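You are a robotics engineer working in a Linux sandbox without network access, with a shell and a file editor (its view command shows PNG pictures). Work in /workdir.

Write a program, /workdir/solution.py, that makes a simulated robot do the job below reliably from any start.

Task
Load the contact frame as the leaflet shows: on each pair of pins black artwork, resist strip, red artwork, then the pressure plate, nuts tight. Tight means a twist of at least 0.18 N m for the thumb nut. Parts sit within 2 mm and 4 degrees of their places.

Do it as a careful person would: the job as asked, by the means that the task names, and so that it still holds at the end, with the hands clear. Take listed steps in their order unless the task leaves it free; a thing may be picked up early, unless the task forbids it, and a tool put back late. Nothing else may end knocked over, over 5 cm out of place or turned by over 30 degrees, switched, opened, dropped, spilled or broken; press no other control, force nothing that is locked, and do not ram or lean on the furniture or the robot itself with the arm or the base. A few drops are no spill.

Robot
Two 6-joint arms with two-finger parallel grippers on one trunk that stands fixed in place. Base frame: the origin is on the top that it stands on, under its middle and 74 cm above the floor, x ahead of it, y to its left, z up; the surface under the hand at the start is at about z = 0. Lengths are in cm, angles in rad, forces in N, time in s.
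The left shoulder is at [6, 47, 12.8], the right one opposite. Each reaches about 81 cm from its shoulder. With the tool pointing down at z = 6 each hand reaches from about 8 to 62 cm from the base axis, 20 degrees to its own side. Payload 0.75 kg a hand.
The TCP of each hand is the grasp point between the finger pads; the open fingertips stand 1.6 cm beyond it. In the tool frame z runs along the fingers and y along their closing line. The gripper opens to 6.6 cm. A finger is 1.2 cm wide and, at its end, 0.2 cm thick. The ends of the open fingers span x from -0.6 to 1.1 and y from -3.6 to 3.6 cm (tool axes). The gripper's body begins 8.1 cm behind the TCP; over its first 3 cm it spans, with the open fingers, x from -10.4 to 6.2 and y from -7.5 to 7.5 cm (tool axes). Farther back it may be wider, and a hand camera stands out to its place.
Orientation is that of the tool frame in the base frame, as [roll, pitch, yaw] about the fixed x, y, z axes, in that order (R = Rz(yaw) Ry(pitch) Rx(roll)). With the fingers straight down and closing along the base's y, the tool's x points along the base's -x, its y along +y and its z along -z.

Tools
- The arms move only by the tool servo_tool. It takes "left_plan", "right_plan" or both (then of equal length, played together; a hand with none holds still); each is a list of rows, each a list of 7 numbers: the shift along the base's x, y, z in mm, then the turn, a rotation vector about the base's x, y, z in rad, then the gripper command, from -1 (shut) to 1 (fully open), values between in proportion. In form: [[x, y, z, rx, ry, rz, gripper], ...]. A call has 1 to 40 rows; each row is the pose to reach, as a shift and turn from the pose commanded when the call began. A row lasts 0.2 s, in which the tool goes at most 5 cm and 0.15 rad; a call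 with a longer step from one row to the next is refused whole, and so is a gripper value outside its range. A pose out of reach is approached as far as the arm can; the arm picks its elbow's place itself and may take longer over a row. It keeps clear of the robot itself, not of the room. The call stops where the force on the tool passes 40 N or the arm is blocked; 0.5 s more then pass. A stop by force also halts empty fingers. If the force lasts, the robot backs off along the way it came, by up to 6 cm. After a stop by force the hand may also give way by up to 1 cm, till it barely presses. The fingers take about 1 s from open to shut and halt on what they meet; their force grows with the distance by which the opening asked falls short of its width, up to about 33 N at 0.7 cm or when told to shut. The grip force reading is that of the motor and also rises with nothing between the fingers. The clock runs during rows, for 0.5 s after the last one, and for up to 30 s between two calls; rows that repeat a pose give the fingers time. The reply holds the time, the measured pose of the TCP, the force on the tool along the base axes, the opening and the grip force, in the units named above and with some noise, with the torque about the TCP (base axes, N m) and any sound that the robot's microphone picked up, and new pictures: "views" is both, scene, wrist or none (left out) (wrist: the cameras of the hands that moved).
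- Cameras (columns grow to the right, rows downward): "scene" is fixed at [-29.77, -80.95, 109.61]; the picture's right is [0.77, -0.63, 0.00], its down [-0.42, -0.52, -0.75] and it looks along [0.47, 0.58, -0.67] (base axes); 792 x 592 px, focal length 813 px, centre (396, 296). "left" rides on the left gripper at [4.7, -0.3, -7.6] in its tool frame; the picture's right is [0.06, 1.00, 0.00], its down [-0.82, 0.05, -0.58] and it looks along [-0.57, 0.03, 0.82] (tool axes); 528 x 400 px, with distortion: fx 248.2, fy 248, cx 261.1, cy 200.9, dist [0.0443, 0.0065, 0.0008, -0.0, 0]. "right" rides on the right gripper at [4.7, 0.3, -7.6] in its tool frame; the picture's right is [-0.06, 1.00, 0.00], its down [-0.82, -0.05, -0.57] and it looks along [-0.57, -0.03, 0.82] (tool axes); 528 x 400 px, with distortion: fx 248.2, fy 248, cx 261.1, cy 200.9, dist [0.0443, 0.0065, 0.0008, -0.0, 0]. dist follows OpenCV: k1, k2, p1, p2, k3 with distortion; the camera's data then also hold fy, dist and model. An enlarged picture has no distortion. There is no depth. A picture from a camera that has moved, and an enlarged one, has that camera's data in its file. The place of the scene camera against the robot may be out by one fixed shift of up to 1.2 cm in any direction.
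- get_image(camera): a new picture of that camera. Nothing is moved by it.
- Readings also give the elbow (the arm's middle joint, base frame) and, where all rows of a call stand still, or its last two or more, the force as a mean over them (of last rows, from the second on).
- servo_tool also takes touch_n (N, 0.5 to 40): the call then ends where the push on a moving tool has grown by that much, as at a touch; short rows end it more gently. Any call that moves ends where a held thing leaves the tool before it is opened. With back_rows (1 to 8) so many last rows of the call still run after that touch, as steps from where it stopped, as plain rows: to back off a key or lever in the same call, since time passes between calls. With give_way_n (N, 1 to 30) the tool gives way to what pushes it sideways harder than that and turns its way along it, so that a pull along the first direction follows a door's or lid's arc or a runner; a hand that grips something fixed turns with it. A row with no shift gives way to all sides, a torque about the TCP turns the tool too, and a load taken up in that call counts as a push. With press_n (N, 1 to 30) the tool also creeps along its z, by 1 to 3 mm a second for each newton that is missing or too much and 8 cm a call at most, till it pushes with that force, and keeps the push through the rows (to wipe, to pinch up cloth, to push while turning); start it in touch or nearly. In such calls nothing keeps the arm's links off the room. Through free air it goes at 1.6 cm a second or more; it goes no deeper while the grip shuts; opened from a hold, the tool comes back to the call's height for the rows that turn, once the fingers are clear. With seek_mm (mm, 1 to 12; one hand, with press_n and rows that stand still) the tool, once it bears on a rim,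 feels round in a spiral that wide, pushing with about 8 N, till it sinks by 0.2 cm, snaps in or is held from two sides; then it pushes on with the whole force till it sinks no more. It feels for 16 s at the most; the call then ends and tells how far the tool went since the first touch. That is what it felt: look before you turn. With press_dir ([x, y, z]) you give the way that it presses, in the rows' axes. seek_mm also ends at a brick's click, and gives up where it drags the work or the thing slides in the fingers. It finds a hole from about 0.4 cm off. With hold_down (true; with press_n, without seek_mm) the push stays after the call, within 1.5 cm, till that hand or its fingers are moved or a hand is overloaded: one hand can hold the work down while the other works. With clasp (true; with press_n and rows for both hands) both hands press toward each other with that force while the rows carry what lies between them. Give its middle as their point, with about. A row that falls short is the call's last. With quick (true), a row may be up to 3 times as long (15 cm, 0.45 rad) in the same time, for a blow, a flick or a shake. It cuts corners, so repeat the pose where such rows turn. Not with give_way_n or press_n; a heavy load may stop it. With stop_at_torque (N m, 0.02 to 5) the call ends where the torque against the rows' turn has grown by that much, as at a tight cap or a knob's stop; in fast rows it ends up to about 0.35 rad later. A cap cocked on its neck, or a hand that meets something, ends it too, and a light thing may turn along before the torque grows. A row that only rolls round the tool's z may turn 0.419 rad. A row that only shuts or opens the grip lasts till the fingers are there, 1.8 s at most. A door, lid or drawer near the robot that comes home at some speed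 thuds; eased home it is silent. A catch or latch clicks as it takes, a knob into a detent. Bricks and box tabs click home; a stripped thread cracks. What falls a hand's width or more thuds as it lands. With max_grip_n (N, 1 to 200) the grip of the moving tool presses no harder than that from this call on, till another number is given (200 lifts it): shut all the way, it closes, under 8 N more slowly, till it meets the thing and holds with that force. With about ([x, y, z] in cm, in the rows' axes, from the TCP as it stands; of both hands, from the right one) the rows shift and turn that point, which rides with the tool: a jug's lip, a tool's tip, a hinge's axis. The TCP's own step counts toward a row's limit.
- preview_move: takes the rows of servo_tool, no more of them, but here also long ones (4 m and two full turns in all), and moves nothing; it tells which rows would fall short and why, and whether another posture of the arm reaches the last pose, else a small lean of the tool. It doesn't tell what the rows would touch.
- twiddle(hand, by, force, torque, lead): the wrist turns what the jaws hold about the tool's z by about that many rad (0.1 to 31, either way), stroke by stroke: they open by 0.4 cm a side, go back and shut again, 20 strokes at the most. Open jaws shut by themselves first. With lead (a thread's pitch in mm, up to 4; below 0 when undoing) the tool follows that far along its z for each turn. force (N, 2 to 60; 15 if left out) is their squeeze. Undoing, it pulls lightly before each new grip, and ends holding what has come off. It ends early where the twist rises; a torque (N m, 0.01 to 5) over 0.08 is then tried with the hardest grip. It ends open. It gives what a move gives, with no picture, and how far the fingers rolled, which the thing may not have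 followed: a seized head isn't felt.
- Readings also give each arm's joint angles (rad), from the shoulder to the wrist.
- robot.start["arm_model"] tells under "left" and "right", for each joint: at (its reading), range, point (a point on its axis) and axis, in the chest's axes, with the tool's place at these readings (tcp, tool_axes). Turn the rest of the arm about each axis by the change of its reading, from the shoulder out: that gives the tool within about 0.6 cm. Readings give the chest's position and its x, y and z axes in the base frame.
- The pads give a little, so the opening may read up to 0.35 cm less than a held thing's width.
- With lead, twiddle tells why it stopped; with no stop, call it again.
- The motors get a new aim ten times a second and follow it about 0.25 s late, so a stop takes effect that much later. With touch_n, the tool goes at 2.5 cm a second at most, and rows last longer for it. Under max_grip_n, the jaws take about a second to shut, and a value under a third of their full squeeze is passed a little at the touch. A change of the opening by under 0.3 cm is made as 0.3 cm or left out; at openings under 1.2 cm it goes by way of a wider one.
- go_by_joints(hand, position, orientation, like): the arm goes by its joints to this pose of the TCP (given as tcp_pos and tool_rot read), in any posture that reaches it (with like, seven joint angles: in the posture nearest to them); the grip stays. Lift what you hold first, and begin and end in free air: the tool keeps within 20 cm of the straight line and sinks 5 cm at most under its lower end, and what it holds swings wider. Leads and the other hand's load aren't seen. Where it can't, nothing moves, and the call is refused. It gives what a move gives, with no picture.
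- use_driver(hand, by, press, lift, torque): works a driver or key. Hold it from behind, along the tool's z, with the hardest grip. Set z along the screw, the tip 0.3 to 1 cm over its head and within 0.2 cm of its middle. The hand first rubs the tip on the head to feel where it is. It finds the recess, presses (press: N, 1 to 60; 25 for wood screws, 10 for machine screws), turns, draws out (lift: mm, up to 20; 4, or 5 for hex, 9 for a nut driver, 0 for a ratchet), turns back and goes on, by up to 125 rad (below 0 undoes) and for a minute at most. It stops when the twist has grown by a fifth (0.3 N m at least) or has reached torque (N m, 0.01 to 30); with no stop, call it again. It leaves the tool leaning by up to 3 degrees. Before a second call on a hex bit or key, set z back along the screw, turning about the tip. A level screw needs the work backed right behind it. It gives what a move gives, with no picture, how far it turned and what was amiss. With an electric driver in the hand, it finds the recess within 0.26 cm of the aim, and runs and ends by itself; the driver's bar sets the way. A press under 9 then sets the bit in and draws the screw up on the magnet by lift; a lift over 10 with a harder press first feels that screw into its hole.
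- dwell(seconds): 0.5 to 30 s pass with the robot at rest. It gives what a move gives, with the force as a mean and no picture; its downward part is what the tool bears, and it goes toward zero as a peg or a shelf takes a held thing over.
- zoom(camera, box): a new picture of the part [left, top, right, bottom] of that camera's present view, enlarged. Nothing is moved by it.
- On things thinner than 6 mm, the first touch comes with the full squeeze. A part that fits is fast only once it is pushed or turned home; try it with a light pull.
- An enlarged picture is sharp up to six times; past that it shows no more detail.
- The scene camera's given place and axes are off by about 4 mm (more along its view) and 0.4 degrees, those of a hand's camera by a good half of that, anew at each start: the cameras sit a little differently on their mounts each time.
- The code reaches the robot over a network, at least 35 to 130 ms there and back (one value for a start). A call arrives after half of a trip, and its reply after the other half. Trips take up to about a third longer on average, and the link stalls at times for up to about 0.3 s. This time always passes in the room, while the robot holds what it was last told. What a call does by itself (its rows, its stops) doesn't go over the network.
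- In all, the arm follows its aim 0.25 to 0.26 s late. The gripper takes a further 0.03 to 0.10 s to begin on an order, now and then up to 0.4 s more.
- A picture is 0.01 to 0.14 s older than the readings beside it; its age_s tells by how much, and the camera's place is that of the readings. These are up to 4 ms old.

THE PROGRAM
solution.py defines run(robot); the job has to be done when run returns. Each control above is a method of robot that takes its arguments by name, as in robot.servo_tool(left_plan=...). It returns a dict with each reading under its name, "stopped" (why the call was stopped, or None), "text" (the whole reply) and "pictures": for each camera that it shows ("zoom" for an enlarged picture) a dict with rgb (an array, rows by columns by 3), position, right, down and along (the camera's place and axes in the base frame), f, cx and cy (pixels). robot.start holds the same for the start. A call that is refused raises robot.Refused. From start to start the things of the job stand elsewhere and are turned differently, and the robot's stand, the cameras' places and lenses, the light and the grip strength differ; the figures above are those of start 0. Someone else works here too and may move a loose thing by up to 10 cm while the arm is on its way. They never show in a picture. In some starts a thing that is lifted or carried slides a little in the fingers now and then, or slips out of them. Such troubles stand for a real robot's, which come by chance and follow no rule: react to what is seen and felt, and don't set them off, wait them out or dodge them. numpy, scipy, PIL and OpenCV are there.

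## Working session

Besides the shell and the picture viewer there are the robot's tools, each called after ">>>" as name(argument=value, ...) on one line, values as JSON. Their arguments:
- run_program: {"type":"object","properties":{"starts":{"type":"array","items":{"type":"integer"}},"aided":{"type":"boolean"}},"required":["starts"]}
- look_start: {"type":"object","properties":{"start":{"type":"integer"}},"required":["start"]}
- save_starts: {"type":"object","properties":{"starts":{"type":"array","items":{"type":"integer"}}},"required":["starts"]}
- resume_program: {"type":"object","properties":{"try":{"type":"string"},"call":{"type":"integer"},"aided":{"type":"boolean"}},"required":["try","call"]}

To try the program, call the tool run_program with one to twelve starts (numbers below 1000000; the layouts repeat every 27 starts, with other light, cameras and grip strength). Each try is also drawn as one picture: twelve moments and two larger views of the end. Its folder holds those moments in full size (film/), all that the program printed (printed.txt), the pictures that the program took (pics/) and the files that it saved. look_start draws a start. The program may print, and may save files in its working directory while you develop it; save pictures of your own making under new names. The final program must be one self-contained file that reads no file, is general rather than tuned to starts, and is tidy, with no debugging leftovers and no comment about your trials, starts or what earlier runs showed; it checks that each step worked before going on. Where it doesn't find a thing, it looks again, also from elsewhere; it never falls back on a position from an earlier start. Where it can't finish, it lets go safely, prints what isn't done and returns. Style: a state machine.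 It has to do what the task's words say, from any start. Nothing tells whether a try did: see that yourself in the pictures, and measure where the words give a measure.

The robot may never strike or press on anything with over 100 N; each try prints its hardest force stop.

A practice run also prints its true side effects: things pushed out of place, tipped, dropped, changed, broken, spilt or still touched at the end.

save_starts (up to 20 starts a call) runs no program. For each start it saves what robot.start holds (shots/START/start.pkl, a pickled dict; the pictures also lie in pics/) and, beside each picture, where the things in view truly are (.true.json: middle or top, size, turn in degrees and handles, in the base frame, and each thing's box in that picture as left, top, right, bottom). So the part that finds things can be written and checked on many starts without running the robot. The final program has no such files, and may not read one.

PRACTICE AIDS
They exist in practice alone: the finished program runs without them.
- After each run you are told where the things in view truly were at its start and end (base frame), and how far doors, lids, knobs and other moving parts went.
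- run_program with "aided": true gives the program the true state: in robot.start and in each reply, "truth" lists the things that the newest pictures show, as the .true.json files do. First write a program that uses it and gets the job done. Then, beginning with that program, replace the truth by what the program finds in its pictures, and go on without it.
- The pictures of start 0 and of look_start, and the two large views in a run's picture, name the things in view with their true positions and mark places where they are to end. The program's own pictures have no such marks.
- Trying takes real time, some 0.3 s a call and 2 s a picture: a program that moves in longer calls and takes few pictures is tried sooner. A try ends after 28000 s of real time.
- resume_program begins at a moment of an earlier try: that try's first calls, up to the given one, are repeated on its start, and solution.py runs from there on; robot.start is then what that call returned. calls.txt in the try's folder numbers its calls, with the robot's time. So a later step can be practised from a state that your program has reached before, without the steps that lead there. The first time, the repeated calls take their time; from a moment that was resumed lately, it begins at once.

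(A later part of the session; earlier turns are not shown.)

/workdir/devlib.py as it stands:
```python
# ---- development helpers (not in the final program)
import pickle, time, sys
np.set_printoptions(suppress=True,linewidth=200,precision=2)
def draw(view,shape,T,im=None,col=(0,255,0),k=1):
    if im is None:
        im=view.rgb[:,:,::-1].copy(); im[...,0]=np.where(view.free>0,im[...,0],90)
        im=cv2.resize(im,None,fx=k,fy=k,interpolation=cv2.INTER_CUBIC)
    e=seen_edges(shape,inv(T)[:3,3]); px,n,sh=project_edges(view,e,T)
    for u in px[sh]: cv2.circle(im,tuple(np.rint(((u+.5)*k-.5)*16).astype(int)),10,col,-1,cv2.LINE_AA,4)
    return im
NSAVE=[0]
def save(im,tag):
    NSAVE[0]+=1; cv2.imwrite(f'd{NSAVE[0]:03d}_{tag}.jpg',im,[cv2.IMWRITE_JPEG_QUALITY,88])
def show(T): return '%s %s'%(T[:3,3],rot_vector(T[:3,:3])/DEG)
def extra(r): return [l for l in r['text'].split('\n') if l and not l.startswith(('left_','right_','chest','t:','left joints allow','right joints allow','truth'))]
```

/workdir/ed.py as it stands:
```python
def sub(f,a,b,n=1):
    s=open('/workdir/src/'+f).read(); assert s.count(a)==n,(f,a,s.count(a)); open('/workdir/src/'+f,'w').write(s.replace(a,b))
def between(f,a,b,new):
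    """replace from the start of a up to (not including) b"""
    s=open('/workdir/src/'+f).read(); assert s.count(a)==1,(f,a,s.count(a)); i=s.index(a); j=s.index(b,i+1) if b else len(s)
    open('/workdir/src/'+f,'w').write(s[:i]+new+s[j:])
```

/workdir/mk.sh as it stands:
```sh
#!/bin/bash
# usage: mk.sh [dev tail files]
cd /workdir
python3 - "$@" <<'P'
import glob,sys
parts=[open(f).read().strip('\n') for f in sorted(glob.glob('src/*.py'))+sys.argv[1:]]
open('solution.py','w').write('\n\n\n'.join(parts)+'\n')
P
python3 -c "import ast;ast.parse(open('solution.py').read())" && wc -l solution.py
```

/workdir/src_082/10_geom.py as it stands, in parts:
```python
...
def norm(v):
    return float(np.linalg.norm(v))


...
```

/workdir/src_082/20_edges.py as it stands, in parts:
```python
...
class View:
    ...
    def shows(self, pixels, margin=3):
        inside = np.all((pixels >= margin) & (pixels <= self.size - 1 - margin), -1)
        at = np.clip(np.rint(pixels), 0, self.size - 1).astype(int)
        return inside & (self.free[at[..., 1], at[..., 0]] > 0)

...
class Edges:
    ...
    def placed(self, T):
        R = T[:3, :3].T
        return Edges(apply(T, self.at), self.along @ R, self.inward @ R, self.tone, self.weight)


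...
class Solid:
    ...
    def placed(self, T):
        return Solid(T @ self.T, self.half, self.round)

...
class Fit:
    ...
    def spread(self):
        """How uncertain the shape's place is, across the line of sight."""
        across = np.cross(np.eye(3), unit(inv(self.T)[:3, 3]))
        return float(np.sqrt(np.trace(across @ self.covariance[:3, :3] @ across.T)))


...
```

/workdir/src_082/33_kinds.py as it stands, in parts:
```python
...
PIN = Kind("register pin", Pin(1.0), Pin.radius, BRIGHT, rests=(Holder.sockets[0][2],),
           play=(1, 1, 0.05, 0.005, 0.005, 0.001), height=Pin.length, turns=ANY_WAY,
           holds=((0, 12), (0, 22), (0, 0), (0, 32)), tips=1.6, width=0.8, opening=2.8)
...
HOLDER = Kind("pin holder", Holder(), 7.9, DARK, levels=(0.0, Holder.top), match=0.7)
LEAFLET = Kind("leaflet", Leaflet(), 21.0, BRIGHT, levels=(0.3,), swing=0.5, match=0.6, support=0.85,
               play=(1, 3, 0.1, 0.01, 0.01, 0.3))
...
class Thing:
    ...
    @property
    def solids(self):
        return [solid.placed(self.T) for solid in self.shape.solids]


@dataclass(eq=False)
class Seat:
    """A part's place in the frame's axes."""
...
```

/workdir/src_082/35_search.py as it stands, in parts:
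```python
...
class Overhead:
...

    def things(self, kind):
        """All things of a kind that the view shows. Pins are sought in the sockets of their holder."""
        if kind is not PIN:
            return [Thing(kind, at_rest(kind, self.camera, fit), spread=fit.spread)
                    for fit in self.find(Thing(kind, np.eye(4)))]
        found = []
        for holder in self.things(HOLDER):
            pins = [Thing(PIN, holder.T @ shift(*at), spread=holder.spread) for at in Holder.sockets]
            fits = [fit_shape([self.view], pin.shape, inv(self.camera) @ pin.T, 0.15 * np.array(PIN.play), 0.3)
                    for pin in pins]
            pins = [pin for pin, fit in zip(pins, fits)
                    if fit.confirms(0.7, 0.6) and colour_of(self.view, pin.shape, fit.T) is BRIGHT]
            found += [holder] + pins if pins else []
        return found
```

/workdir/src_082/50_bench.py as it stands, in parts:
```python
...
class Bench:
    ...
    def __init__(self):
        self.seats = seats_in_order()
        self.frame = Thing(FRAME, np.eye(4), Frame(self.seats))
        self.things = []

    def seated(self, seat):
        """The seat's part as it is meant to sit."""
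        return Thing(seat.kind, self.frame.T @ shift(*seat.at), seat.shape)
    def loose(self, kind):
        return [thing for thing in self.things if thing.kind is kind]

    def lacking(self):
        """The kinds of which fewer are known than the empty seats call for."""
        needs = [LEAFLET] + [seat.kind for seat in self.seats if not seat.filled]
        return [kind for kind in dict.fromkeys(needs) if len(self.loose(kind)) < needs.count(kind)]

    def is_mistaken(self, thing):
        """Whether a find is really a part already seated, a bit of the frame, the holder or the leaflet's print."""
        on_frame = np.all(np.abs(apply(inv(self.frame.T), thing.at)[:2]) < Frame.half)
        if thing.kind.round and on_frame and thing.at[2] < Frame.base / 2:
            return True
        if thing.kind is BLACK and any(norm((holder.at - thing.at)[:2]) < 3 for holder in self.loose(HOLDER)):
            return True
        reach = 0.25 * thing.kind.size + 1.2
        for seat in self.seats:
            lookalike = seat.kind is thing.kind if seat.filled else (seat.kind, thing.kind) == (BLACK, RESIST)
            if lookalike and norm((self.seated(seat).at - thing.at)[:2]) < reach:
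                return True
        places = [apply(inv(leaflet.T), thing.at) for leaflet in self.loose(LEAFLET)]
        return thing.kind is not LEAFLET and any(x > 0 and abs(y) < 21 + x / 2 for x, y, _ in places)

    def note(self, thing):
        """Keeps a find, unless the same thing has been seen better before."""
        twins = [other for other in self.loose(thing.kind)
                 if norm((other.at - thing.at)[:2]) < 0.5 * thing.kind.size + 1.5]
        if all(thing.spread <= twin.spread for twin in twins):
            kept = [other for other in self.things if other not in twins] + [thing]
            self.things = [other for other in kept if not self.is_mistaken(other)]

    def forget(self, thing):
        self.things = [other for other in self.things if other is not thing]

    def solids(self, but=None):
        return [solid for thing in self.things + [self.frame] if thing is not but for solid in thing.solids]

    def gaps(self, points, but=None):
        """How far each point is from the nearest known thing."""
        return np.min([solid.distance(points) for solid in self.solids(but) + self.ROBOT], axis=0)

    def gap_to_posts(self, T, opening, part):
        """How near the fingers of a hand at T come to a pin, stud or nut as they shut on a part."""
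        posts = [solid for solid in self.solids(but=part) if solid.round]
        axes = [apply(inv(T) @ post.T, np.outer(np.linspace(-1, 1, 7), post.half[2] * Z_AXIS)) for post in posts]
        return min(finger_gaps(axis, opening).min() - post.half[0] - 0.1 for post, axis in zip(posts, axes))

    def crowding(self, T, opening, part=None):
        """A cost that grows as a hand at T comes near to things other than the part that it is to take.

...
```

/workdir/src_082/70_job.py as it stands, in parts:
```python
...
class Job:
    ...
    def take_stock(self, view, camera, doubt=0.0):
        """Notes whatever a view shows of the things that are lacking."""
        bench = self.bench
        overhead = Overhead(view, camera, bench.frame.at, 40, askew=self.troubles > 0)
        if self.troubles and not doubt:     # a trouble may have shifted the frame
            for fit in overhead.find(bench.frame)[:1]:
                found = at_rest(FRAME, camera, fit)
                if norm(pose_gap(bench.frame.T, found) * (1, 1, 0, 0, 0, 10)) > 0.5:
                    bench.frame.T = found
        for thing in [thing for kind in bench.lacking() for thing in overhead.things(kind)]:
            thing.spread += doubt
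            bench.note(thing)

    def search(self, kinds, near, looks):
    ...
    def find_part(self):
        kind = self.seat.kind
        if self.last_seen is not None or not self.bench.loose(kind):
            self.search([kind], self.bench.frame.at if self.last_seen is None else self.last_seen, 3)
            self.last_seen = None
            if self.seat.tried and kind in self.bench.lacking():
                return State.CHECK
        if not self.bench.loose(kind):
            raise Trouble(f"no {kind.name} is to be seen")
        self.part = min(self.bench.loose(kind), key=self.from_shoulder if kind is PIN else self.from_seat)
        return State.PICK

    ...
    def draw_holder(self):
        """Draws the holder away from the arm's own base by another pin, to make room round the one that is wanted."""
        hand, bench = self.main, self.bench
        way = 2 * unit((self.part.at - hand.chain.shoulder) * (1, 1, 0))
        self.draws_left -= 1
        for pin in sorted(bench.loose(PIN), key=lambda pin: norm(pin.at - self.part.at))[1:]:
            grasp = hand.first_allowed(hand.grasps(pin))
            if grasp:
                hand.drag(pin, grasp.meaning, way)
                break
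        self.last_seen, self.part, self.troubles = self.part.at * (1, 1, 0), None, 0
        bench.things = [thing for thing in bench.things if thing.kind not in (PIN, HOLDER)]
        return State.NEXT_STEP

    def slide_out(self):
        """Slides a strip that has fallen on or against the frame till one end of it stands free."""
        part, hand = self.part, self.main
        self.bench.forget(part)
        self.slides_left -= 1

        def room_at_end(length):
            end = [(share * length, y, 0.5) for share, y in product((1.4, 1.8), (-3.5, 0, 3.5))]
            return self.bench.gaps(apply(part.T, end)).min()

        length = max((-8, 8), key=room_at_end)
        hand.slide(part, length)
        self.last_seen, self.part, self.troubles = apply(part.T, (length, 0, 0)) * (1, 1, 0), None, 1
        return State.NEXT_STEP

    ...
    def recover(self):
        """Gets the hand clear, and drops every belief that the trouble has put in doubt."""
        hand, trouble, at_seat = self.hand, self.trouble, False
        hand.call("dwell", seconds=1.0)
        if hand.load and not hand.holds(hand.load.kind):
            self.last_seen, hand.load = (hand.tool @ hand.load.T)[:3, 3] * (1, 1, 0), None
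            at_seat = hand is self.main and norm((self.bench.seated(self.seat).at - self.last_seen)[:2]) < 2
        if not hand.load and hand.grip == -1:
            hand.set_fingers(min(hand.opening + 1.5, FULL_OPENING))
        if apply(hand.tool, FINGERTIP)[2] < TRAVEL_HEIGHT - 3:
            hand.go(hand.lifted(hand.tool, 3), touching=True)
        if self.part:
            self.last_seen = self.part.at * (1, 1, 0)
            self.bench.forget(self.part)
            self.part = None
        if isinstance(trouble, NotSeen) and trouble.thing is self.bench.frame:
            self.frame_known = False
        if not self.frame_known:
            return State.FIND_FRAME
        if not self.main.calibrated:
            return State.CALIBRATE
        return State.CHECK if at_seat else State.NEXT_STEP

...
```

```bash
cd /workdir && cat > /tmp/e.py <<'E'
from ed import *
sub('50_bench.py','''        self.things = []

    def seated''','''        self.things = []
        self.failed = []    # finds that came to nothing

    def seated''')
between('50_bench.py','    def lacking(self):','    def is_mistaken','''    def needed(self, kind):
        """How many loose things of a kind there have to be."""
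        return (kind in (LEAFLET, HOLDER)) + sum(seat.kind is kind and not seat.filled for seat in self.seats)

    def lacking(self, spread=2.0):
        """The kinds of which too few are known with less than this spread."""
        kinds = dict.fromkeys([LEAFLET] + [seat.kind for seat in self.seats])
        return [kind for kind in kinds if sum(thing.spread < spread for thing in self.loose(kind)) < self.needed(kind)]

''')
between('50_bench.py','    def note(self, thing):','    def solids','''    def note(self, thing):
        """Keeps a find, unless the same thing has been seen better before."""
        thing.spread += sum(map(thing.is_twin_of, self.failed))
        twins = list(filter(thing.is_twin_of, self.things))
        if all(thing.spread <= twin.spread for twin in twins):
            kept = [other for other in self.things if other not in twins] + [thing]
            self.things = [other for other in kept if not self.is_mistaken(other)]

    def note_finds(self, finds):
        """Notes what a view shows, and keeps no more things of a kind than there are: the surest."""
        for thing in finds:
            self.note(thing)
        for kind in {thing.kind for thing in finds}:
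            for surplus in sorted(self.loose(kind), key=lambda thing: thing.spread)[self.needed(kind):]:
                self.forget(surplus)

    def forget(self, thing):
        self.things = [other for other in self.things if other is not thing]

    def doubt(self, part):
        """Drops a find, with the holder's other pins if it is a pin, and trusts later finds in its place less."""
        self.failed.append(part)
        self.things = [other for other in self.things
                       if other is not part and not (part.kind is PIN and other.kind in (PIN, HOLDER))]

''')
sub('33_kinds.py','''        return [solid.placed(self.T) for solid in self.shape.solids]
''','''        return [solid.placed(self.T) for solid in self.shape.solids]

    def is_twin_of(self, other):
        return other.kind is self.kind and norm((other.at - self.at)[:2]) < 0.5 * self.kind.size + 1.5
''')
sub('35_search.py','''    def things(self, kind):
        """All things of a kind that the view shows. Pins are sought in the sockets of their holder."""''','''    def things(self, kind, needed):
        """All things of a kind that the view shows. Pins are sought in the sockets of their holder."""''')
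sub('35_search.py','for holder in self.things(HOLDER):','for holder in self.things(HOLDER, 1):')
sub('35_search.py','found += [holder] + pins if pins else []','found += [holder] + pins if len(pins) >= min(needed, 2) else []')
sub('70_job.py','''        for thing in [thing for kind in bench.lacking() for thing in overhead.things(kind)]:
            thing.spread += doubt
            bench.note(thing)
''','''        finds = [thing for kind in bench.lacking() for thing in overhead.things(kind, bench.needed(kind))]
        for thing in finds:
            thing.spread += doubt
        bench.note_finds(finds)
''')
sub('70_job.py','if self.seat.tried and kind in self.bench.lacking():','if self.seat.tried and kind in self.bench.lacking(np.inf):')
sub('70_job.py','''        self.last_seen, self.part, self.troubles = self.part.at * (1, 1, 0), None, 0
        bench.things = [thing for thing in bench.things if thing.kind not in (PIN, HOLDER)]
''','''        bench.doubt(self.part)
        self.last_seen, self.part, self.troubles = self.part.at * (1, 1, 0), None, 0
''')
sub('70_job.py','''        self.bench.forget(part)
        self.slides_left -= 1''','''        self.bench.doubt(part)
        self.slides_left -= 1''')
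sub('70_job.py','''            self.bench.forget(self.part)
            self.part = None''','''            self.bench.doubt(self.part)
            self.part = None''')
E
PYTHONPATH=. python3 /tmp/e.py && cat ed.py && diff -r src_082 src | head -150; grep -n "spread" src/*.py | cut -c1-160
```

```text
def sub(f,a,b,n=1):
    s=open('/workdir/src/'+f).read(); assert s.count(a)==n,(f,a,s.count(a)); open('/workdir/src/'+f,'w').write(s.replace(a,b))
def between(f,a,b,new):
    """replace from the start of a up to (not including) b"""
    s=open('/workdir/src/'+f).read(); assert s.count(a)==1,(f,a,s.count(a)); i=s.index(a); j=s.index(b,i+1) if b else len(s)
    open('/workdir/src/'+f,'w').write(s[:i]+new+s[j:])
diff -r src_082/33_kinds.py src/33_kinds.py
81a82,84
>     def is_twin_of(self, other):
>         return other.kind is self.kind and norm((other.at - self.at)[:2]) < 0.5 * self.kind.size + 1.5
> 
diff -r src_082/35_search.py src/35_search.py
129c129
<     def things(self, kind):
---
>     def things(self, kind, needed):
135c135
<         for holder in self.things(HOLDER):
---
>         for holder in self.things(HOLDER, 1):
141c141
<             found += [holder] + pins if pins else []
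---
>             found += [holder] + pins if len(pins) >= min(needed, 2) else []
diff -r src_082/50_bench.py src/50_bench.py
33a34
>         self.failed = []    # finds that came to nothing
42,45c43,50
<     def lacking(self):
<         """The kinds of which fewer are known than the empty seats call for."""
<         needs = [LEAFLET] + [seat.kind for seat in self.seats if not seat.filled]
<         return [kind for kind in dict.fromkeys(needs) if len(self.loose(kind)) < needs.count(kind)]
---
>     def needed(self, kind):
>         """How many loose things of a kind there have to be."""
>         return (kind in (LEAFLET, HOLDER)) + sum(seat.kind is kind and not seat.filled for seat in self.seats)
> 
>     def lacking(self, spread=2.0):
>         """The kinds of which too few are known with less than this spread."""
>         kinds = dict.fromkeys([LEAFLET] + [seat.kind for seat in self.seats])
>         return [kind for kind in kinds if sum(thing.spread < spread for thing in self.loose(kind)) < self.needed(kind)]
64,65c69,70
<         twins = [other for other in self.loose(thing.kind)
<                  if norm((other.at - thing.at)[:2]) < 0.5 * thing.kind.size + 1.5]
---
>         thing.spread += sum(map(thing.is_twin_of, self.failed))
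>         twins = list(filter(thing.is_twin_of, self.things))
69a75,82
>     def note_finds(self, finds):
>         """Notes what a view shows, and keeps no more things of a kind than there are: the surest."""
>         for thing in finds:
>             self.note(thing)
>         for kind in {thing.kind for thing in finds}:
>             for surplus in sorted(self.loose(kind), key=lambda thing: thing.spread)[self.needed(kind):]:
>                 self.forget(surplus)
> 
71a85,90
> 
>     def doubt(self, part):
>         """Drops a find, with the holder's other pins if it is a pin, and trusts later finds in its place less."""
>         self.failed.append(part)
>         self.things = [other for other in self.things
>                        if other is not part and not (part.kind is PIN and other.kind in (PIN, HOLDER))]
diff -r src_082/70_job.py src/70_job.py
88c88,89
<         for thing in [thing for kind in bench.lacking() for thing in overhead.things(kind)]:
---
>         finds = [thing for kind in bench.lacking() for thing in overhead.things(kind, bench.needed(kind))]
>         for thing in finds:
90c91
<             bench.note(thing)
---
>         bench.note_finds(finds)
146c147
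<             if self.seat.tried and kind in self.bench.lacking():
---
>             if self.seat.tried and kind in self.bench.lacking(np.inf):
186a188
>         bench.doubt(self.part)
188d189
<         bench.things = [thing for thing in bench.things if thing.kind not in (PIN, HOLDER)]
194c195
<         self.bench.forget(part)
---
>         self.bench.doubt(part)
265c266
<             self.bench.forget(self.part)
---
>             self.bench.doubt(self.part)
src/20_edges.py:150:            spread = np.sqrt(np.maximum(root, 0))
src/20_edges.py:151:            enter = np.maximum(enter, (-b - spread) / a)
src/20_edges.py:152:            leave = np.where(root > 0, np.minimum(leave, (-b + spread) / a), -1)
src/20_edges.py:227:    def spread(self):
src/33_kinds.py:69:    spread: float = 0.0     # how uncertain its place was when it was found
src/35_search.py:126:        return [fit for k, fit in enumerate(fits) if fit.shown > shown and fit.spread < 0.5 and stands_alone(k)
src/35_search.py:132:            return [Thing(kind, at_rest(kind, self.camera, fit), spread=fit.spread)
src/35_search.py:136:            pins = [Thing(PIN, holder.T @ shift(*at), spread=holder.spread) for at in Holder.sockets]
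src/40_arm.py:165:        spread = np.r_[self.SCATTER, friction / 4, sag / 3, [0.2] * 3, [0.004] * 3]
src/40_arm.py:166:        self.covariance = np.diag(spread ** 2)
src/50_bench.py:47:    def lacking(self, spread=2.0):
src/50_bench.py:48:        """The kinds of which too few are known with less than this spread."""
src/50_bench.py:50:        return [kind for kind in kinds if sum(thing.spread < spread for thing in self.loose(kind)) < self.needed(kind)]
src/50_bench.py:69:        thing.spread += sum(map(thing.is_twin_of, self.failed))
src/50_bench.py:71:        if all(thing.spread <= twin.spread for twin in twins):
src/50_bench.py:80:            for surplus in sorted(self.loose(kind), key=lambda thing: thing.spread)[self.needed(kind):]:
src/70_job.py:90:            thing.spread += doubt
```

```bash
cd /workdir && ./mk.sh devlib.py trace.py && awk 'length>120' src/*.py
```

```text
2171 solution.py
```

>>> run_program(starts=[159,147,160,161,162,163,164,165,166,167,168,169], aided=true)

```text
start 159: the program ran to its end; ended at 1285 s after 961 calls; force stops 0; side effects: none; picture: runs/088_start159/film.png
truly, at the start (base frame, cm): register pin middle [24.4, 50.2, 2.1], turned 70.0 degrees; register pin middle [23.0, 46.4, 2.1], turned 70.0 degrees; register pin middle [21.6, 42.6, 2.1], turned 70.0 degrees; register pin middle [20.3, 38.9, 2.1], turned 70.0 degrees; bottom artwork middle [33.1, 46.1, 1.6], turned -7.0 degrees; resist strip middle [49.0, 44.1, 1.5], turned -7.0 degrees; top artwork middle [41.0, 45.1, 1.6], turned -7.0 degrees; bottom artwork middle [40.5, -4.5, 1.6], turned 0.0 degrees; resist strip middle [32.5, -4.5, 1.5], turned 0.0 degrees; top artwork middle [48.5, -4.5, 1.6], turned 0.0 degrees; pressure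 plate middle [45.9, 15.9, 1.7], turned -87.0 degrees; thumb nut middle [17.5, 28.2, 0.8], turned -168.0 degrees; thumb nut middle [43.1, -15.7, 0.8], turned 124.0 degrees; leaflet middle [59.9, -51.0, 13.3], turned -90.0 degrees; spacer sleeve middle [42.5, -33.0, 1.6], turned 90.0 degrees; spacer sleeve middle [36.5, -33.0, 1.6], turned 90.0 degrees
truly, at the end (base frame, cm): register pin middle [36.6, 24.0, 2.9], turned 34.0 degrees; register pin middle [25.4, 23.9, 2.9], turned 34.0 degrees; register pin middle [36.6, 14.0, 2.9], turned 49.0 degrees; register pin middle [25.4, 14.0, 2.9], turned 34.0 degrees; bottom artwork middle [31.0, 24.0, 2.5], turned -90.0 degrees; resist strip middle [31.0, 23.9, 2.8], turned -90.0 degrees; top artwork middle [31.0, 23.9, 3.0], turned -90.0 degrees; bottom artwork middle [31.0, 14.0, 2.6], turned -90.0 degrees; resist strip middle [31.0, 14.0, 2.8], turned -90.0 degrees; top artwork middle [31.0, 14.0, 3.0], turned 90.0 degrees; pressure plate middle [30.9, 19.0, 4.9], turned 90.0 degrees; thumb nut middle [31.0, 9.0, 4.8], turned -149.0 degrees; thumb nut middle [31.0, 29.0, 4.8], turned 109.0 degrees; register pin holder middle [22.4, 44.4, 0.7], turned -111.0 degrees; artwork rest middle [41.0, 45.1, 0.7], turned -97.0 degrees; spacer sleeve middle [30.5, -33.0, 1.6], turned 90.0 degrees
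The contact frame is loaded and its nuts are tight.
cpu 79 [np.float64(0.33), np.float64(0.41)]

start 147: the program ran to its end; ended at 1121 s after 914 calls; force stops 0; side effects: none; picture: runs/088_start147/film.png
truly, at the start (base frame, cm): register pin middle [20.6, 48.9, 2.1], turned 80.0 degrees; register pin middle [19.9, 44.9, 2.1], turned 80.0 degrees; register pin middle [19.2, 41.0, 2.1], turned 80.0 degrees; register pin middle [18.5, 37.0, 2.1], turned 80.0 degrees; bottom artwork middle [32.3, 42.4, 1.6], turned 3.0 degrees; resist strip middle [48.3, 43.1, 1.5], turned 3.0 degrees; top artwork middle [40.3, 42.8, 1.6], turned 3.0 degrees; bottom artwork middle [40.3, -2.3, 1.6], turned 3.0 degrees; resist strip middle [32.3, -2.8, 1.5], turned 3.0 degrees; top artwork middle [48.3, -1.8, 1.6], turned 3.0 degrees; pressure plate middle [48.3, 21.4, 1.7], turned -89.0 degrees; thumb nut middle [18.5, -15.0, 0.8], turned -88.0 degrees; thumb nut middle [26.1, -14.1, 0.8], turned -47.0 degrees; leaflet middle [59.9, -51.0, 13.3], turned -90.0 degrees; spacer sleeve middle [42.5, -33.0, 1.6], turned 90.0 degrees; spacer sleeve middle [36.5, -33.0, 1.6], turned 90.0 degrees
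truly, at the end (base frame, cm): register pin middle [36.6, 14.0, 2.9], turned 34.0 degrees; register pin middle [25.4, 14.0, 2.9], turned 34.0 degrees; register pin middle [25.4, 24.0, 2.9], turned 45.0 degrees; register pin middle [36.6, 24.0, 2.9], turned 79.0 degrees; bottom artwork middle [31.0, 24.0, 2.5], turned -90.0 degrees; resist strip middle [31.0, 24.0, 2.8], turned 90.0 degrees; top artwork middle [31.1, 24.0, 3.0], turned -90.0 degrees; bottom artwork middle [31.0, 14.1, 2.6], turned -90.0 degrees; resist strip middle [31.0, 14.1, 2.8], turned -90.0 degrees; top artwork middle [31.0, 14.0, 3.0], turned -90.0 degrees; pressure plate middle [31.0, 19.0, 4.9], turned 90.0 degrees; thumb nut middle [31.0, 29.0, 4.8], turned 116.0 degrees; thumb nut middle [31.0, 9.0, 4.8], turned 144.0 degrees; artwork rest middle [40.3, 42.8, 0.7], turned -87.0 degrees; spacer sleeve middle [30.5, -33.0, 1.6], turned 90.0 degrees; spacer sleeve middle [36.5, -33.0, 1.6], turned 90.0 degrees
The contact frame is loaded and its nuts are tight.
cpu 64 [np.float64(0.33), np.float64(0.36)]

start 160: the program ran to its end; ended at 1339 s after 1187 calls; force stops 0; side effects: none; picture: runs/088_start160/film.png
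truly, at the start (base frame, cm): register pin middle [14.0, 37.0, 2.1], turned 55.0 degrees; register pin middle [11.7, 33.7, 2.1], turned 55.0 degrees; register pin middle [9.4, 30.4, 2.1], turned 55.0 degrees; register pin middle [7.1, 27.2, 2.1], turned 55.0 degrees; bottom artwork middle [32.5, 42.5, 1.6], turned 0.0 degrees; resist strip middle [48.5, 42.5, 1.5], turned 0.0 degrees; top artwork middle [40.5, 42.5, 1.6], turned 0.0 degrees; bottom artwork middle [39.4, -9.5, 1.6], turned 1.0 degrees; resist strip middle [31.4, -9.7, 1.5], turned 1.0 degrees; top artwork middle [47.4, -9.3, 1.6], turned 1.0 degrees; pressure plate middle [46.6, 21.9, 1.7], turned -86.0 degrees; thumb nut middle [18.3, 19.9, 0.8], turned -27.0 degrees; thumb nut middle [25.8, 1.4, 0.8], turned 79.0 degrees; leaflet middle [59.9, -51.0, 13.3], turned -90.0 degrees; spacer sleeve middle [42.5, -33.0, 1.6], turned 90.0 degrees; spacer sleeve middle [36.5, -33.0, 1.6], turned 90.0 degrees
truly, at the end (base frame, cm): register pin middle [25.1, 14.2, 2.9], turned 33.0 degrees; register pin middle [36.3, 14.0, 2.9], turned 61.0 degrees; register pin middle [25.3, 24.2, 2.9], turned 45.0 degrees; register pin middle [36.5, 24.0, 2.9], turned 12.0 degrees; bottom artwork middle [30.9, 24.1, 2.5], turned -91.0 degrees; resist strip middle [30.9, 24.1, 2.8], turned 89.0 degrees; top artwork middle [30.8, 24.1, 3.0], turned -91.0 degrees; bottom artwork middle [30.7, 14.1, 2.6], turned -91.0 degrees; resist strip middle [30.7, 14.1, 2.8], turned -91.0 degrees; top artwork middle [30.7, 14.1, 3.0], turned 89.0 degrees; pressure plate middle [30.7, 19.1, 4.9], turned 89.0 degrees; thumb nut middle [31.0, 29.1, 4.8], turned -105.0 degrees; thumb nut middle [30.6, 9.1, 4.8], turned 120.0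 degrees; artwork rest middle [40.5, 42.5, 0.7], turned -90.0 degrees; spacer sleeve middle [30.5, -33.0, 1.6], turned 90.0 degrees; spacer sleeve middle [36.5, -33.0, 1.6], turned 90.0 degrees
The contact frame is loaded and its nuts are tight.
cpu 66 [np.float64(0.26), np.float64(0.31)]

start 161: the program ran to its end; ended at 1065 s after 873 calls; force stops 0; side effects: none; picture: runs/088_start161/film.png
truly, at the start (base frame, cm): bottom artwork middle [32.2, 41.2, 1.6], turned 1.0 degrees; resist strip middle [48.2, 41.3, 1.5], turned 1.0 degrees; top artwork middle [40.2, 41.2, 1.6], turned 1.0 degrees; bottom artwork middle [38.2, -7.1, 1.6], turned 13.0 degrees; resist strip middle [30.4, -8.9, 1.5], turned 13.0 degrees; top artwork middle [46.0, -5.4, 1.6], turned 13.0 degrees; pressure plate middle [47.4, 19.8, 1.7], turned -96.0 degrees; thumb nut middle [22.6, 2.5, 0.8], turned 56.0 degrees; thumb nut middle [12.1, 15.0, 0.8], turned 116.0 degrees; leaflet middle [59.9, -51.0, 13.3], turned -90.0 degrees; spacer sleeve middle [42.5, -33.0, 1.6], turned 90.0 degrees; spacer sleeve middle [36.5, -33.0, 1.6], turned 90.0 degrees; artwork rest middle [40.2, 41.2, 0.7], turned -89.0 degrees; bellows cup middle [42.5, -27.5, 2.0], turned -90.0 degrees; bellows cup middle [36.5, -27.5, 2.0], turned -90.0 degrees; peg board middle [33.5, -27.5, 1.1], turned -90.0 degrees
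truly, at the end (base frame, cm): register pin middle [25.4, 14.0, 2.9], turned 59.0 degrees; register pin middle [36.6, 14.0, 2.9], turned 91.0 degrees; register pin middle [25.4, 24.0, 2.9], turned 91.0 degrees; register pin middle [36.6, 24.0, 2.9], turned 101.0 degrees; bottom artwork middle [31.0, 24.0, 2.5], turned -90.0 degrees; resist strip middle [31.1, 24.0, 2.8], turned 90.0 degrees; top artwork middle [31.0, 23.9, 3.0], turned 90.0 degrees; bottom artwork middle [31.0, 14.0, 2.6], turned -90.0 degrees; resist strip middle [31.1, 14.0, 2.8], turned -90.0 degrees; top artwork middle [31.1, 14.0, 3.0], turned -90.0 degrees; pressure plate middle [30.9, 19.0, 4.9], turned 90.0 degrees; thumb nut middle [31.0, 9.0, 4.8], turned 102.0 degrees; thumb nut middle [31.0, 29.0, 4.8], turned -3.0 degrees; artwork rest middle [40.2, 41.2, 0.7], turned -89.0 degrees; spacer sleeve middle [30.5, -33.0, 1.6], turned 90.0 degrees; spacer sleeve middle [36.5, -33.0, 1.6], turned 90.0 degrees
The contact frame is loaded and its nuts are tight.
cpu 48 [np.float64(0.3), np.float64(0.28)]

start 162: the program ran to its end; ended at 1200 s after 944 calls; force stops 0; side effects: none; picture: runs/088_start162/film.png
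truly, at the start (base frame, cm): register pin middle [19.0, 43.6, 2.1], turned 84.0 degrees; register pin middle [18.6, 39.7, 2.1], turned 84.0 degrees; register pin middle [18.1, 35.7, 2.1], turned 84.0 degrees; register pin middle [17.7, 31.7, 2.1], turned 84.0 degrees; bottom artwork middle [32.4, 40.2, 1.6], turned 8.0 degrees; resist strip middle [48.2, 42.5, 1.5], turned 8.0 degrees; top artwork middle [40.3, 41.4, 1.6], turned 8.0 degrees; bottom artwork middle [38.1, -6.3, 1.6], turned -22.0 degrees; resist strip middle [30.7, -3.3, 1.5], turned -22.0 degrees; top artwork middle [45.5, -9.3, 1.6], turned -22.0 degrees; pressure plate middle [47.8, 19.4, 1.7], turned -87.0 degrees; thumb nut middle [16.1, -6.4, 0.8], turned -75.0 degrees; thumb nut middle [17.9, 14.1, 0.8], turned 142.0 degrees; leaflet middle [59.9, -51.0, 13.3], turned -90.0 degrees; spacer sleeve middle [42.5, -33.0, 1.6], turned 90.0 degrees; spacer sleeve middle [36.5, -33.0, 1.6], turned 90.0 degrees
truly, at the end (base frame, cm): register pin middle [25.4, 13.9, 2.9], turned 32.0 degrees; register pin middle [36.6, 14.0, 2.9], turned 56.0 degrees; register pin middle [25.4, 24.0, 2.9], turned 79.0 degrees; register pin middle [36.6, 24.0, 2.9], turned 146.0 degrees; bottom artwork middle [31.0, 24.0, 2.5], turned -90.0 degrees; resist strip middle [31.0, 24.0, 2.8], turned 90.0 degrees; top artwork middle [31.0, 24.0, 3.0], turned 90.0 degrees; bottom artwork middle [31.0, 14.0, 2.6], turned -90.0 degrees; resist strip middle [31.0, 14.0, 2.8], turned -90.0 degrees; top artwork middle [31.0, 14.0, 3.0], turned 90.0 degrees; pressure plate middle [31.0, 18.9, 4.9], turned 90.0 degrees; thumb nut middle [31.0, 29.0, 4.8], turned 141.0 degrees; thumb nut middle [31.0, 9.0, 4.8], turned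 140.0 degrees; artwork rest middle [40.3, 41.4, 0.7], turned -82.0 degrees; spacer sleeve middle [30.5, -33.0, 1.6], turned 90.0 degrees; spacer sleeve middle [36.5, -33.0, 1.6], turned 90.0 degrees
The contact frame is loaded and its nuts are tight.
cpu 59 [np.float64(0.35), np.float64(0.36)]

start 163: the program ran to its end; ended at 1347 s after 1062 calls; force stops 1, the hardest at 49 N; side effects: none; picture: runs/088_start163/film.png
truly, at the start (base frame, cm): register pin middle [23.0, 50.1, 2.1], turned 76.0 degrees; register pin middle [22.0, 46.2, 2.1], turned 76.0 degrees; register pin middle [21.1, 42.3, 2.1], turned 76.0 degrees; register pin middle [20.1, 38.4, 2.1], turned 76.0 degrees; bottom artwork middle [32.6, 41.4, 1.6], turned 0.0 degrees; resist strip middle [48.6, 41.5, 1.5], turned 0.0 degrees; top artwork middle [40.6, 41.4, 1.6], turned 0.0 degrees; bottom artwork middle [38.1, -4.8, 1.6], turned -8.0 degrees; resist strip middle [30.2, -3.6, 1.5], turned -8.0 degrees; top artwork middle [46.0, -6.0, 1.6], turned -8.0 degrees; pressure plate middle [46.1, 19.2, 1.7], turned -90.0 degrees; thumb nut middle [34.1, -15.4, 0.8], turned -124.0 degrees; thumb nut middle [16.7, -3.8, 0.8], turned 78.0 degrees; leaflet middle [59.9, -51.0, 13.3], turned -90.0 degrees; spacer sleeve middle [42.5, -33.0, 1.6], turned 90.0 degrees; spacer sleeve middle [36.5, -33.0, 1.6], turned 90.0 degrees
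truly, at the end (base frame, cm): register pin middle [36.5, 24.0, 2.9], turned 31.0 degrees; register pin middle [36.5, 14.0, 2.9], turned 33.0 degrees; register pin middle [25.3, 14.1, 2.9], turned 33.0 degrees; register pin middle [25.3, 24.1, 2.9], turned 56.0 degrees; bottom artwork middle [30.9, 24.0, 2.5], turned -90.0 degrees; resist strip middle [31.0, 24.0, 2.8], turned -91.0 degrees; top artwork middle [31.0, 24.0, 3.0], turned -91.0 degrees; resist strip middle [30.9, 14.0, 2.8], turned -91.0 degrees; top artwork middle [30.9, 14.0, 3.0], turned -91.0 degrees; pressure plate middle [30.8, 19.1, 4.9], turned 90.0 degrees; thumb nut middle [31.0, 29.1, 4.8], turned 145.0 degrees; thumb nut middle [30.8, 9.1, 4.8], turned 25.0 degrees; artwork rest middle [40.6, 41.4, 0.7], turned -90.0 degrees; register pin holder middle [21.6, 44.2, 0.7], turned -103.0 degrees; spacer sleeve middle [30.5, -33.0, 1.6], turned 90.0 degrees; spacer sleeve middle [36.5, -33.0, 1.6], turned 90.0 degrees
PICK: the left hand stopped: stopped in row 6 (left hand): the force on the tool passed its limit at 49 N (the readings are from after the stop); the commanded pose is now the measured one
The contact frame is loaded and its nuts are tight.
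cpu 110 [np.float64(0.33), np.float64(0.3)]

start 164: the program ran to its end; ended at 1226 s after 971 calls; force stops 0; side effects: none; picture: runs/088_start164/film.png
truly, at the start (base frame, cm): register pin middle [18.3, 41.0, 2.1], turned 75.0 degrees; register pin middle [17.3, 37.2, 2.1], turned 75.0 degrees; register pin middle [16.2, 33.3, 2.1], turned 75.0 degrees; register pin middle [15.2, 29.5, 2.1], turned 75.0 degrees; bottom artwork middle [32.7, 39.4, 1.6], turned -1.0 degrees; resist strip middle [48.7, 39.2, 1.5], turned -1.0 degrees; top artwork middle [40.7, 39.3, 1.6], turned -1.0 degrees; bottom artwork middle [39.8, -6.3, 1.6], turned -19.0 degrees; resist strip middle [32.3, -3.7, 1.5], turned -19.0 degrees; top artwork middle [47.4, -8.9, 1.6], turned -19.0 degrees; pressure plate middle [46.3, 16.3, 1.7], turned -94.0 degrees; thumb nut middle [9.8, -4.4, 0.8], turned -136.0 degrees; thumb nut middle [15.8, 14.4, 0.8], turned -17.0 degrees; leaflet middle [59.9, -51.0, 13.3], turned -90.0 degrees; spacer sleeve middle [42.5, -33.0, 1.6], turned 90.0 degrees; spacer sleeve middle [36.5, -33.0, 1.6], turned 90.0 degrees
truly, at the end (base frame, cm): register pin middle [25.4, 14.0, 2.9], turned 42.0 degrees; register pin middle [36.6, 14.0, 2.9], turned 79.0 degrees; register pin middle [25.4, 24.0, 2.9], turned 130.0 degrees; register pin middle [36.6, 24.0, 2.9], turned 101.0 degrees; bottom artwork middle [31.0, 24.1, 2.5], turned -90.0 degrees; resist strip middle [31.0, 24.1, 2.8], turned 90.0 degrees; top artwork middle [31.0, 14.0, 3.0], turned -90.0 degrees; bottom artwork middle [30.9, 13.9, 2.6], turned -90.0 degrees; resist strip middle [31.0, 13.9, 2.8], turned -90.0 degrees; top artwork middle [30.9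, 24.0, 3.0], turned 90.0 degrees; pressure plate middle [31.0, 19.0, 4.9], turned 90.0 degrees; thumb nut middle [31.0, 29.0, 4.8], turned -100.0 degrees; thumb nut middle [31.0, 9.0, 4.8], turned 54.0 degrees; artwork rest middle [40.7, 39.3, 0.7], turned -91.0 degrees; spacer sleeve middle [30.5, -33.0, 1.6], turned 90.0 degrees; spacer sleeve middle [36.5, -33.0, 1.6], turned 90.0 degrees
PICK: the thumb nut is not seen at [14.5 15.5  0. ]
The contact frame is loaded and its nuts are tight.
cpu 56 [np.float64(0.27), np.float64(0.37)]

start 165: the program ran to its end; ended at 1130 s after 900 calls; force stops 0; side effects: none; picture: runs/088_start165/film.png
truly, at the start (base frame, cm): register pin middle [18.6, 36.6, 2.1], turned 90.0 degrees; register pin middle [18.6, 32.6, 2.1], turned 90.0 degrees; register pin middle [18.5, 28.6, 2.1], turned 90.0 degrees; register pin middle [18.5, 24.6, 2.1], turned 90.0 degrees; bottom artwork middle [32.5, 43.4, 1.6], turned 2.0 degrees; resist strip middle [48.5, 44.1, 1.5], turned 2.0 degrees; top artwork middle [40.5, 43.8, 1.6], turned 2.0 degrees; bottom artwork middle [40.1, -6.0, 1.6], turned 5.0 degrees; resist strip middle [32.1, -6.7, 1.5], turned 5.0 degrees; top artwork middle [48.1, -5.3, 1.6], turned 5.0 degrees; pressure plate middle [46.4, 16.5, 1.7], turned -85.0 degrees; thumb nut middle [24.7, -15.3, 0.8], turned 8.0 degrees; thumb nut middle [14.9, 16.2, 0.8], turned -157.0 degrees; leaflet middle [59.9, -51.0, 13.3], turned -90.0 degrees; spacer sleeve middle [42.5, -33.0, 1.6], turned 90.0 degrees; spacer sleeve middle [36.5, -33.0, 1.6], turned 90.0 degrees
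truly, at the end (base frame, cm): register pin middle [25.4, 14.0, 2.9], turned 79.0 degrees; register pin middle [36.6, 14.0, 2.9], turned 124.0 degrees; register pin middle [25.4, 24.0, 2.9], turned 137.0 degrees; register pin middle [36.6, 24.0, 2.9], turned 133.0 degrees; bottom artwork middle [31.0, 23.9, 2.5], turned 90.0 degrees; resist strip middle [31.0, 23.9, 2.8], turned 90.0 degrees; top artwork middle [31.0, 23.9, 3.0], turned 90.0 degrees; bottom artwork middle [31.1, 14.1, 2.6], turned 90.0 degrees; resist strip middle [31.1, 14.1, 2.8], turned -90.0 degrees; top artwork middle [31.0, 14.0, 3.0], turned -90.0 degrees; pressure plate middle [31.0, 19.0, 4.9], turned 90.0 degrees; thumb nut middle [31.0, 29.0, 4.8], turned 160.0 degrees; thumb nut middle [31.0, 9.0, 4.8], turned -173.0 degrees; artwork rest middle [40.5, 43.8, 0.7], turned -88.0 degrees; spacer sleeve middle [30.5, -33.0, 1.6], turned 90.0 degrees; spacer sleeve middle [36.5, -33.0, 1.6], turned 90.0 degrees
PICK: the pressure plate is not seen at [46.6 16.   0. ]
The contact frame is loaded and its nuts are tight.
cpu 57 [np.float64(0.3), np.float64(0.32)]

start 166: the program ran to its end; ended at 1105 s after 868 calls; force stops 0; side effects: none; picture: runs/088_start166/film.png
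truly, at the start (base frame, cm): register pin middle [20.2, 48.8, 2.1], turned 103.0 degrees; register pin middle [21.1, 44.9, 2.1], turned 103.0 degrees; register pin middle [21.9, 41.0, 2.1], turned 103.0 degrees; register pin middle [22.8, 37.1, 2.1], turned 103.0 degrees; bottom artwork middle [35.9, 40.6, 1.6], turned 10.0 degrees; resist strip middle [51.7, 43.4, 1.5], turned 10.0 degrees; top artwork middle [43.8, 42.0, 1.6], turned 10.0 degrees; bottom artwork middle [41.1, -4.9, 1.6], turned 2.0 degrees; resist strip middle [33.1, -5.2, 1.5], turned 2.0 degrees; top artwork middle [49.1, -4.5, 1.6], turned 2.0 degrees; pressure plate middle [47.5, 18.6, 1.7], turned -86.0 degrees; thumb nut middle [17.3, 12.4, 0.8], turned 166.0 degrees; thumb nut middle [26.2, -16.1, 0.8], turned 107.0 degrees; leaflet middle [59.9, -51.0, 13.3], turned -90.0 degrees; spacer sleeve middle [42.5, -33.0, 1.6], turned 90.0 degrees; spacer sleeve middle [36.5, -33.0, 1.6], turned 90.0 degrees
truly, at the end (base frame, cm): register pin middle [25.4, 14.0, 2.9], turned 44.0 degrees; register pin middle [36.6, 14.0, 2.9], turned 57.0 degrees; register pin middle [25.3, 24.0, 2.9], turned 79.0 degrees; register pin middle [36.6, 24.0, 2.9], turned 138.0 degrees; bottom artwork middle [31.0, 24.0, 2.5], turned 90.0 degrees; resist strip middle [30.9, 24.0, 2.8], turned -90.0 degrees; top artwork middle [31.0, 23.9, 3.0], turned 90.0 degrees; resist strip middle [31.1, 13.9, 2.8], turned -90.0 degrees; top artwork middle [31.1, 13.9, 3.0], turned -90.0 degrees; pressure plate middle [30.9, 19.0, 4.9], turned 90.0 degrees; thumb nut middle [31.0, 9.0, 4.8], turned -164.0 degrees; thumb nut middle [30.9, 29.0, 4.8], turned -126.0 degrees; register pin holder middle [21.4, 43.1,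 0.7], turned -77.0 degrees; artwork rest middle [43.8, 42.0, 0.7], turned -80.0 degrees; spacer sleeve middle [30.5, -33.0, 1.6], turned 90.0 degrees; spacer sleeve middle [36.5, -33.0, 1.6], turned 90.0 degrees
The contact frame is loaded and its nuts are tight.
cpu 51 [np.float64(0.39), np.float64(0.45)]

start 167: the program ran to its end; ended at 1097 s after 881 calls; force stops 0; side effects: none; picture: runs/088_start167/film.png
truly, at the start (base frame, cm): register pin middle [10.7, 28.1, 2.1], turned 60.0 degrees; register pin middle [8.7, 24.6, 2.1], turned 60.0 degrees; bottom artwork middle [40.6, 40.1, 1.6], turned -3.0 degrees; resist strip middle [56.6, 39.4, 1.5], turned -3.0 degrees; top artwork middle [48.6, 39.8, 1.6], turned -3.0 degrees; bottom artwork middle [35.4, -4.0, 1.6], turned -13.0 degrees; resist strip middle [27.6, -2.3, 1.5], turned -13.0 degrees; top artwork middle [43.2, -5.8, 1.6], turned -13.0 degrees; pressure plate middle [46.1, 17.1, 1.7], turned -85.0 degrees; thumb nut middle [19.1, -8.7, 0.8], turned -65.0 degrees; thumb nut middle [18.5, 17.3, 0.8], turned -60.0 degrees; leaflet middle [59.9, -51.0, 13.3], turned -90.0 degrees; spacer sleeve middle [42.5, -33.0, 1.6], turned 90.0 degrees; spacer sleeve middle [36.5, -33.0, 1.6], turned 90.0 degrees; bellows cup middle [42.5, -27.5, 2.0], turned -90.0 degrees; bellows cup middle [36.5, -27.5, 2.0], turned -90.0 degrees
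truly, at the end (base frame, cm): register pin middle [25.4, 14.0, 2.9], turned 56.0 degrees; register pin middle [36.6, 14.0, 2.9], turned 79.0 degrees; register pin middle [25.4, 24.0, 2.9], turned 34.0 degrees; register pin middle [36.6, 24.0, 2.9], turned 46.0 degrees; bottom artwork middle [31.0, 24.0, 2.5], turned 90.0 degrees; resist strip middle [31.1, 24.0, 2.8], turned -90.0 degrees; top artwork middle [31.1, 24.0, 3.0], turned 90.0 degrees; resist strip middle [31.0, 14.1, 2.8], turned -90.0 degrees; top artwork middle [31.0, 14.0, 3.0], turned -90.0 degrees; pressure plate middle [31.0, 19.0, 4.9], turned 90.0 degrees; thumb nut middle [31.0, 29.0, 4.8], turned 158.0 degrees; thumb nut middle [31.0, 9.0, 4.8], turned -82.0 degrees; spacer sleeve middle [30.5, -33.0, 1.6], turned 90.0 degrees; spacer sleeve middle [36.5, -33.0, 1.6], turned 90.0 degrees; spacer sleeve middle [42.5, -33.0, 1.6], turned 90.0 degrees; artwork rest middle [48.6, 39.8, 0.7], turned -93.0 degrees
The contact frame is loaded and its nuts are tight.
cpu 48 [np.float64(0.38), np.float64(0.29)]

start 168: the program ran to its end; ended at 1303 s after 972 calls; force stops 0; side effects: none; picture: runs/088_start168/film.png
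truly, at the start (base frame, cm): register pin middle [17.6, 33.4, 2.1], turned 99.0 degrees; register pin middle [18.2, 29.4, 2.1], turned 99.0 degrees; register pin middle [18.8, 25.4, 2.1], turned 99.0 degrees; bottom artwork middle [33.4, 41.2, 1.6], turned 8.0 degrees; resist strip middle [49.2, 43.3, 1.5], turned 8.0 degrees; top artwork middle [41.3, 42.3, 1.6], turned 8.0 degrees; bottom artwork middle [42.9, -4.7, 1.6], turned -9.0 degrees; resist strip middle [35.0, -3.4, 1.5], turned -9.0 degrees; top artwork middle [50.8, -6.0, 1.6], turned -9.0 degrees; pressure plate middle [47.3, 19.4, 1.7], turned -83.0 degrees; thumb nut middle [19.7, -2.2, 0.8], turned 83.0 degrees; thumb nut middle [36.5, -15.8, 0.8], turned 133.0 degrees; artwork rest middle [42.9, -4.7, 0.7], turned -99.0 degrees; contact frame base middle [31.0, 19.0, 2.7], turned -90.0 degrees; artwork rest middle [41.3, 42.3, 0.7], turned -82.0 degrees; thick washer middle [30.5, -22.0, 1.8], turned 90.0 degrees
truly, at the end (base frame, cm): register pin middle [25.4, 14.0, 2.9], turned 79.0 degrees; register pin middle [36.6, 14.0, 2.9], turned 124.0 degrees; register pin middle [25.4, 24.0, 2.9], turned 103.0 degrees; register pin middle [36.6, 24.0, 2.9], turned 146.0 degrees; bottom artwork middle [31.0, 24.0, 2.5], turned -90.0 degrees; resist strip middle [31.1, 24.0, 2.8], turned 90.0 degrees; top artwork middle [31.1, 24.0, 3.0], turned 90.0 degrees; bottom artwork middle [31.0, 14.1, 2.6], turned -90.0 degrees; resist strip middle [31.0, 14.0, 2.8], turned -90.0 degrees; top artwork middle [31.0, 14.0, 3.0], turned -90.0 degrees; pressure plate middle [30.9, 19.0, 4.9], turned 90.0 degrees; thumb nut middle [31.0, 9.0, 4.8], turned 84.0 degrees; thumb nut middle [31.0, 29.0, 4.8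], turned -115.0 degrees; artwork rest middle [41.3, 42.3, 0.7], turned -82.0 degrees; spacer sleeve middle [30.5, -33.0, 1.6], turned 90.0 degrees; spacer sleeve middle [36.5, -33.0, 1.6], turned 90.0 degrees
The contact frame is loaded and its nuts are tight.
cpu 75 [np.float64(0.42), np.float64(0.37)]

start 169: the program ran to its end; ended at 1316 s after 1104 calls; force stops 0; side effects: none; picture: runs/088_start169/film.png
truly, at the start (base frame, cm): register pin middle [23.6, 50.7, 2.1], turned 87.0 degrees; register pin middle [23.4, 46.7, 2.1], turned 87.0 degrees; register pin middle [23.2, 42.7, 2.1], turned 87.0 degrees; register pin middle [23.0, 38.7, 2.1], turned 87.0 degrees; bottom artwork middle [32.6, 40.2, 1.6], turned 8.0 degrees; resist strip middle [48.4, 42.5, 1.5], turned 8.0 degrees; top artwork middle [40.5, 41.4, 1.6], turned 8.0 degrees; bottom artwork middle [35.6, -8.5, 1.6], turned 4.0 degrees; resist strip middle [27.6, -9.0, 1.5], turned 4.0 degrees; top artwork middle [43.6, -8.0, 1.6], turned 4.0 degrees; pressure plate middle [11.9, 24.1, 1.7], turned 81.0 degrees; thumb nut middle [46.3, 22.3, 0.8], turned -134.0 degrees; thumb nut middle [20.1, 0.4, 0.8], turned -176.0 degrees; leaflet middle [59.9, -51.0, 13.3], turned -90.0 degrees; spacer sleeve middle [42.5, -33.0, 1.6], turned 90.0 degrees; spacer sleeve middle [36.5, -33.0, 1.6], turned 90.0 degrees
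truly, at the end (base frame, cm): register pin middle [25.4, 24.0, 2.9], turned 16.0 degrees; register pin middle [25.4, 14.0, 2.9], turned 34.0 degrees; register pin middle [36.6, 14.0, 2.9], turned 56.0 degrees; register pin middle [36.6, 24.0, 2.9], turned 79.0 degrees; bottom artwork middle [31.0, 24.0, 2.5], turned -90.0 degrees; resist strip middle [31.0, 24.0, 2.8], turned 90.0 degrees; top artwork middle [31.0, 23.9, 3.0], turned 90.0 degrees; bottom artwork middle [31.0, 14.0, 2.6], turned 90.0 degrees; resist strip middle [31.1, 14.0, 2.8], turned -90.0 degrees; top artwork middle [31.0, 14.0, 3.0], turned -90.0 degrees; pressure plate middle [31.0, 19.0, 4.9], turned 90.0 degrees; thumb nut middle [31.0, 29.0, 4.8], turned 154.0 degrees; thumb nut middle [31.0, 9.0, 4.8], turned -162.0 degrees; register pin holder middle [23.4, 44.8, 0.7], turned -92.0 degrees; artwork rest middle [40.5, 41.4, 0.7], turned -82.0 degrees; spacer sleeve middle [30.5, -33.0, 1.6], turned 90.0 degrees
The contact frame is loaded and its nuts are tight.
cpu 58 [np.float64(0.21), np.float64(0.21)]
```

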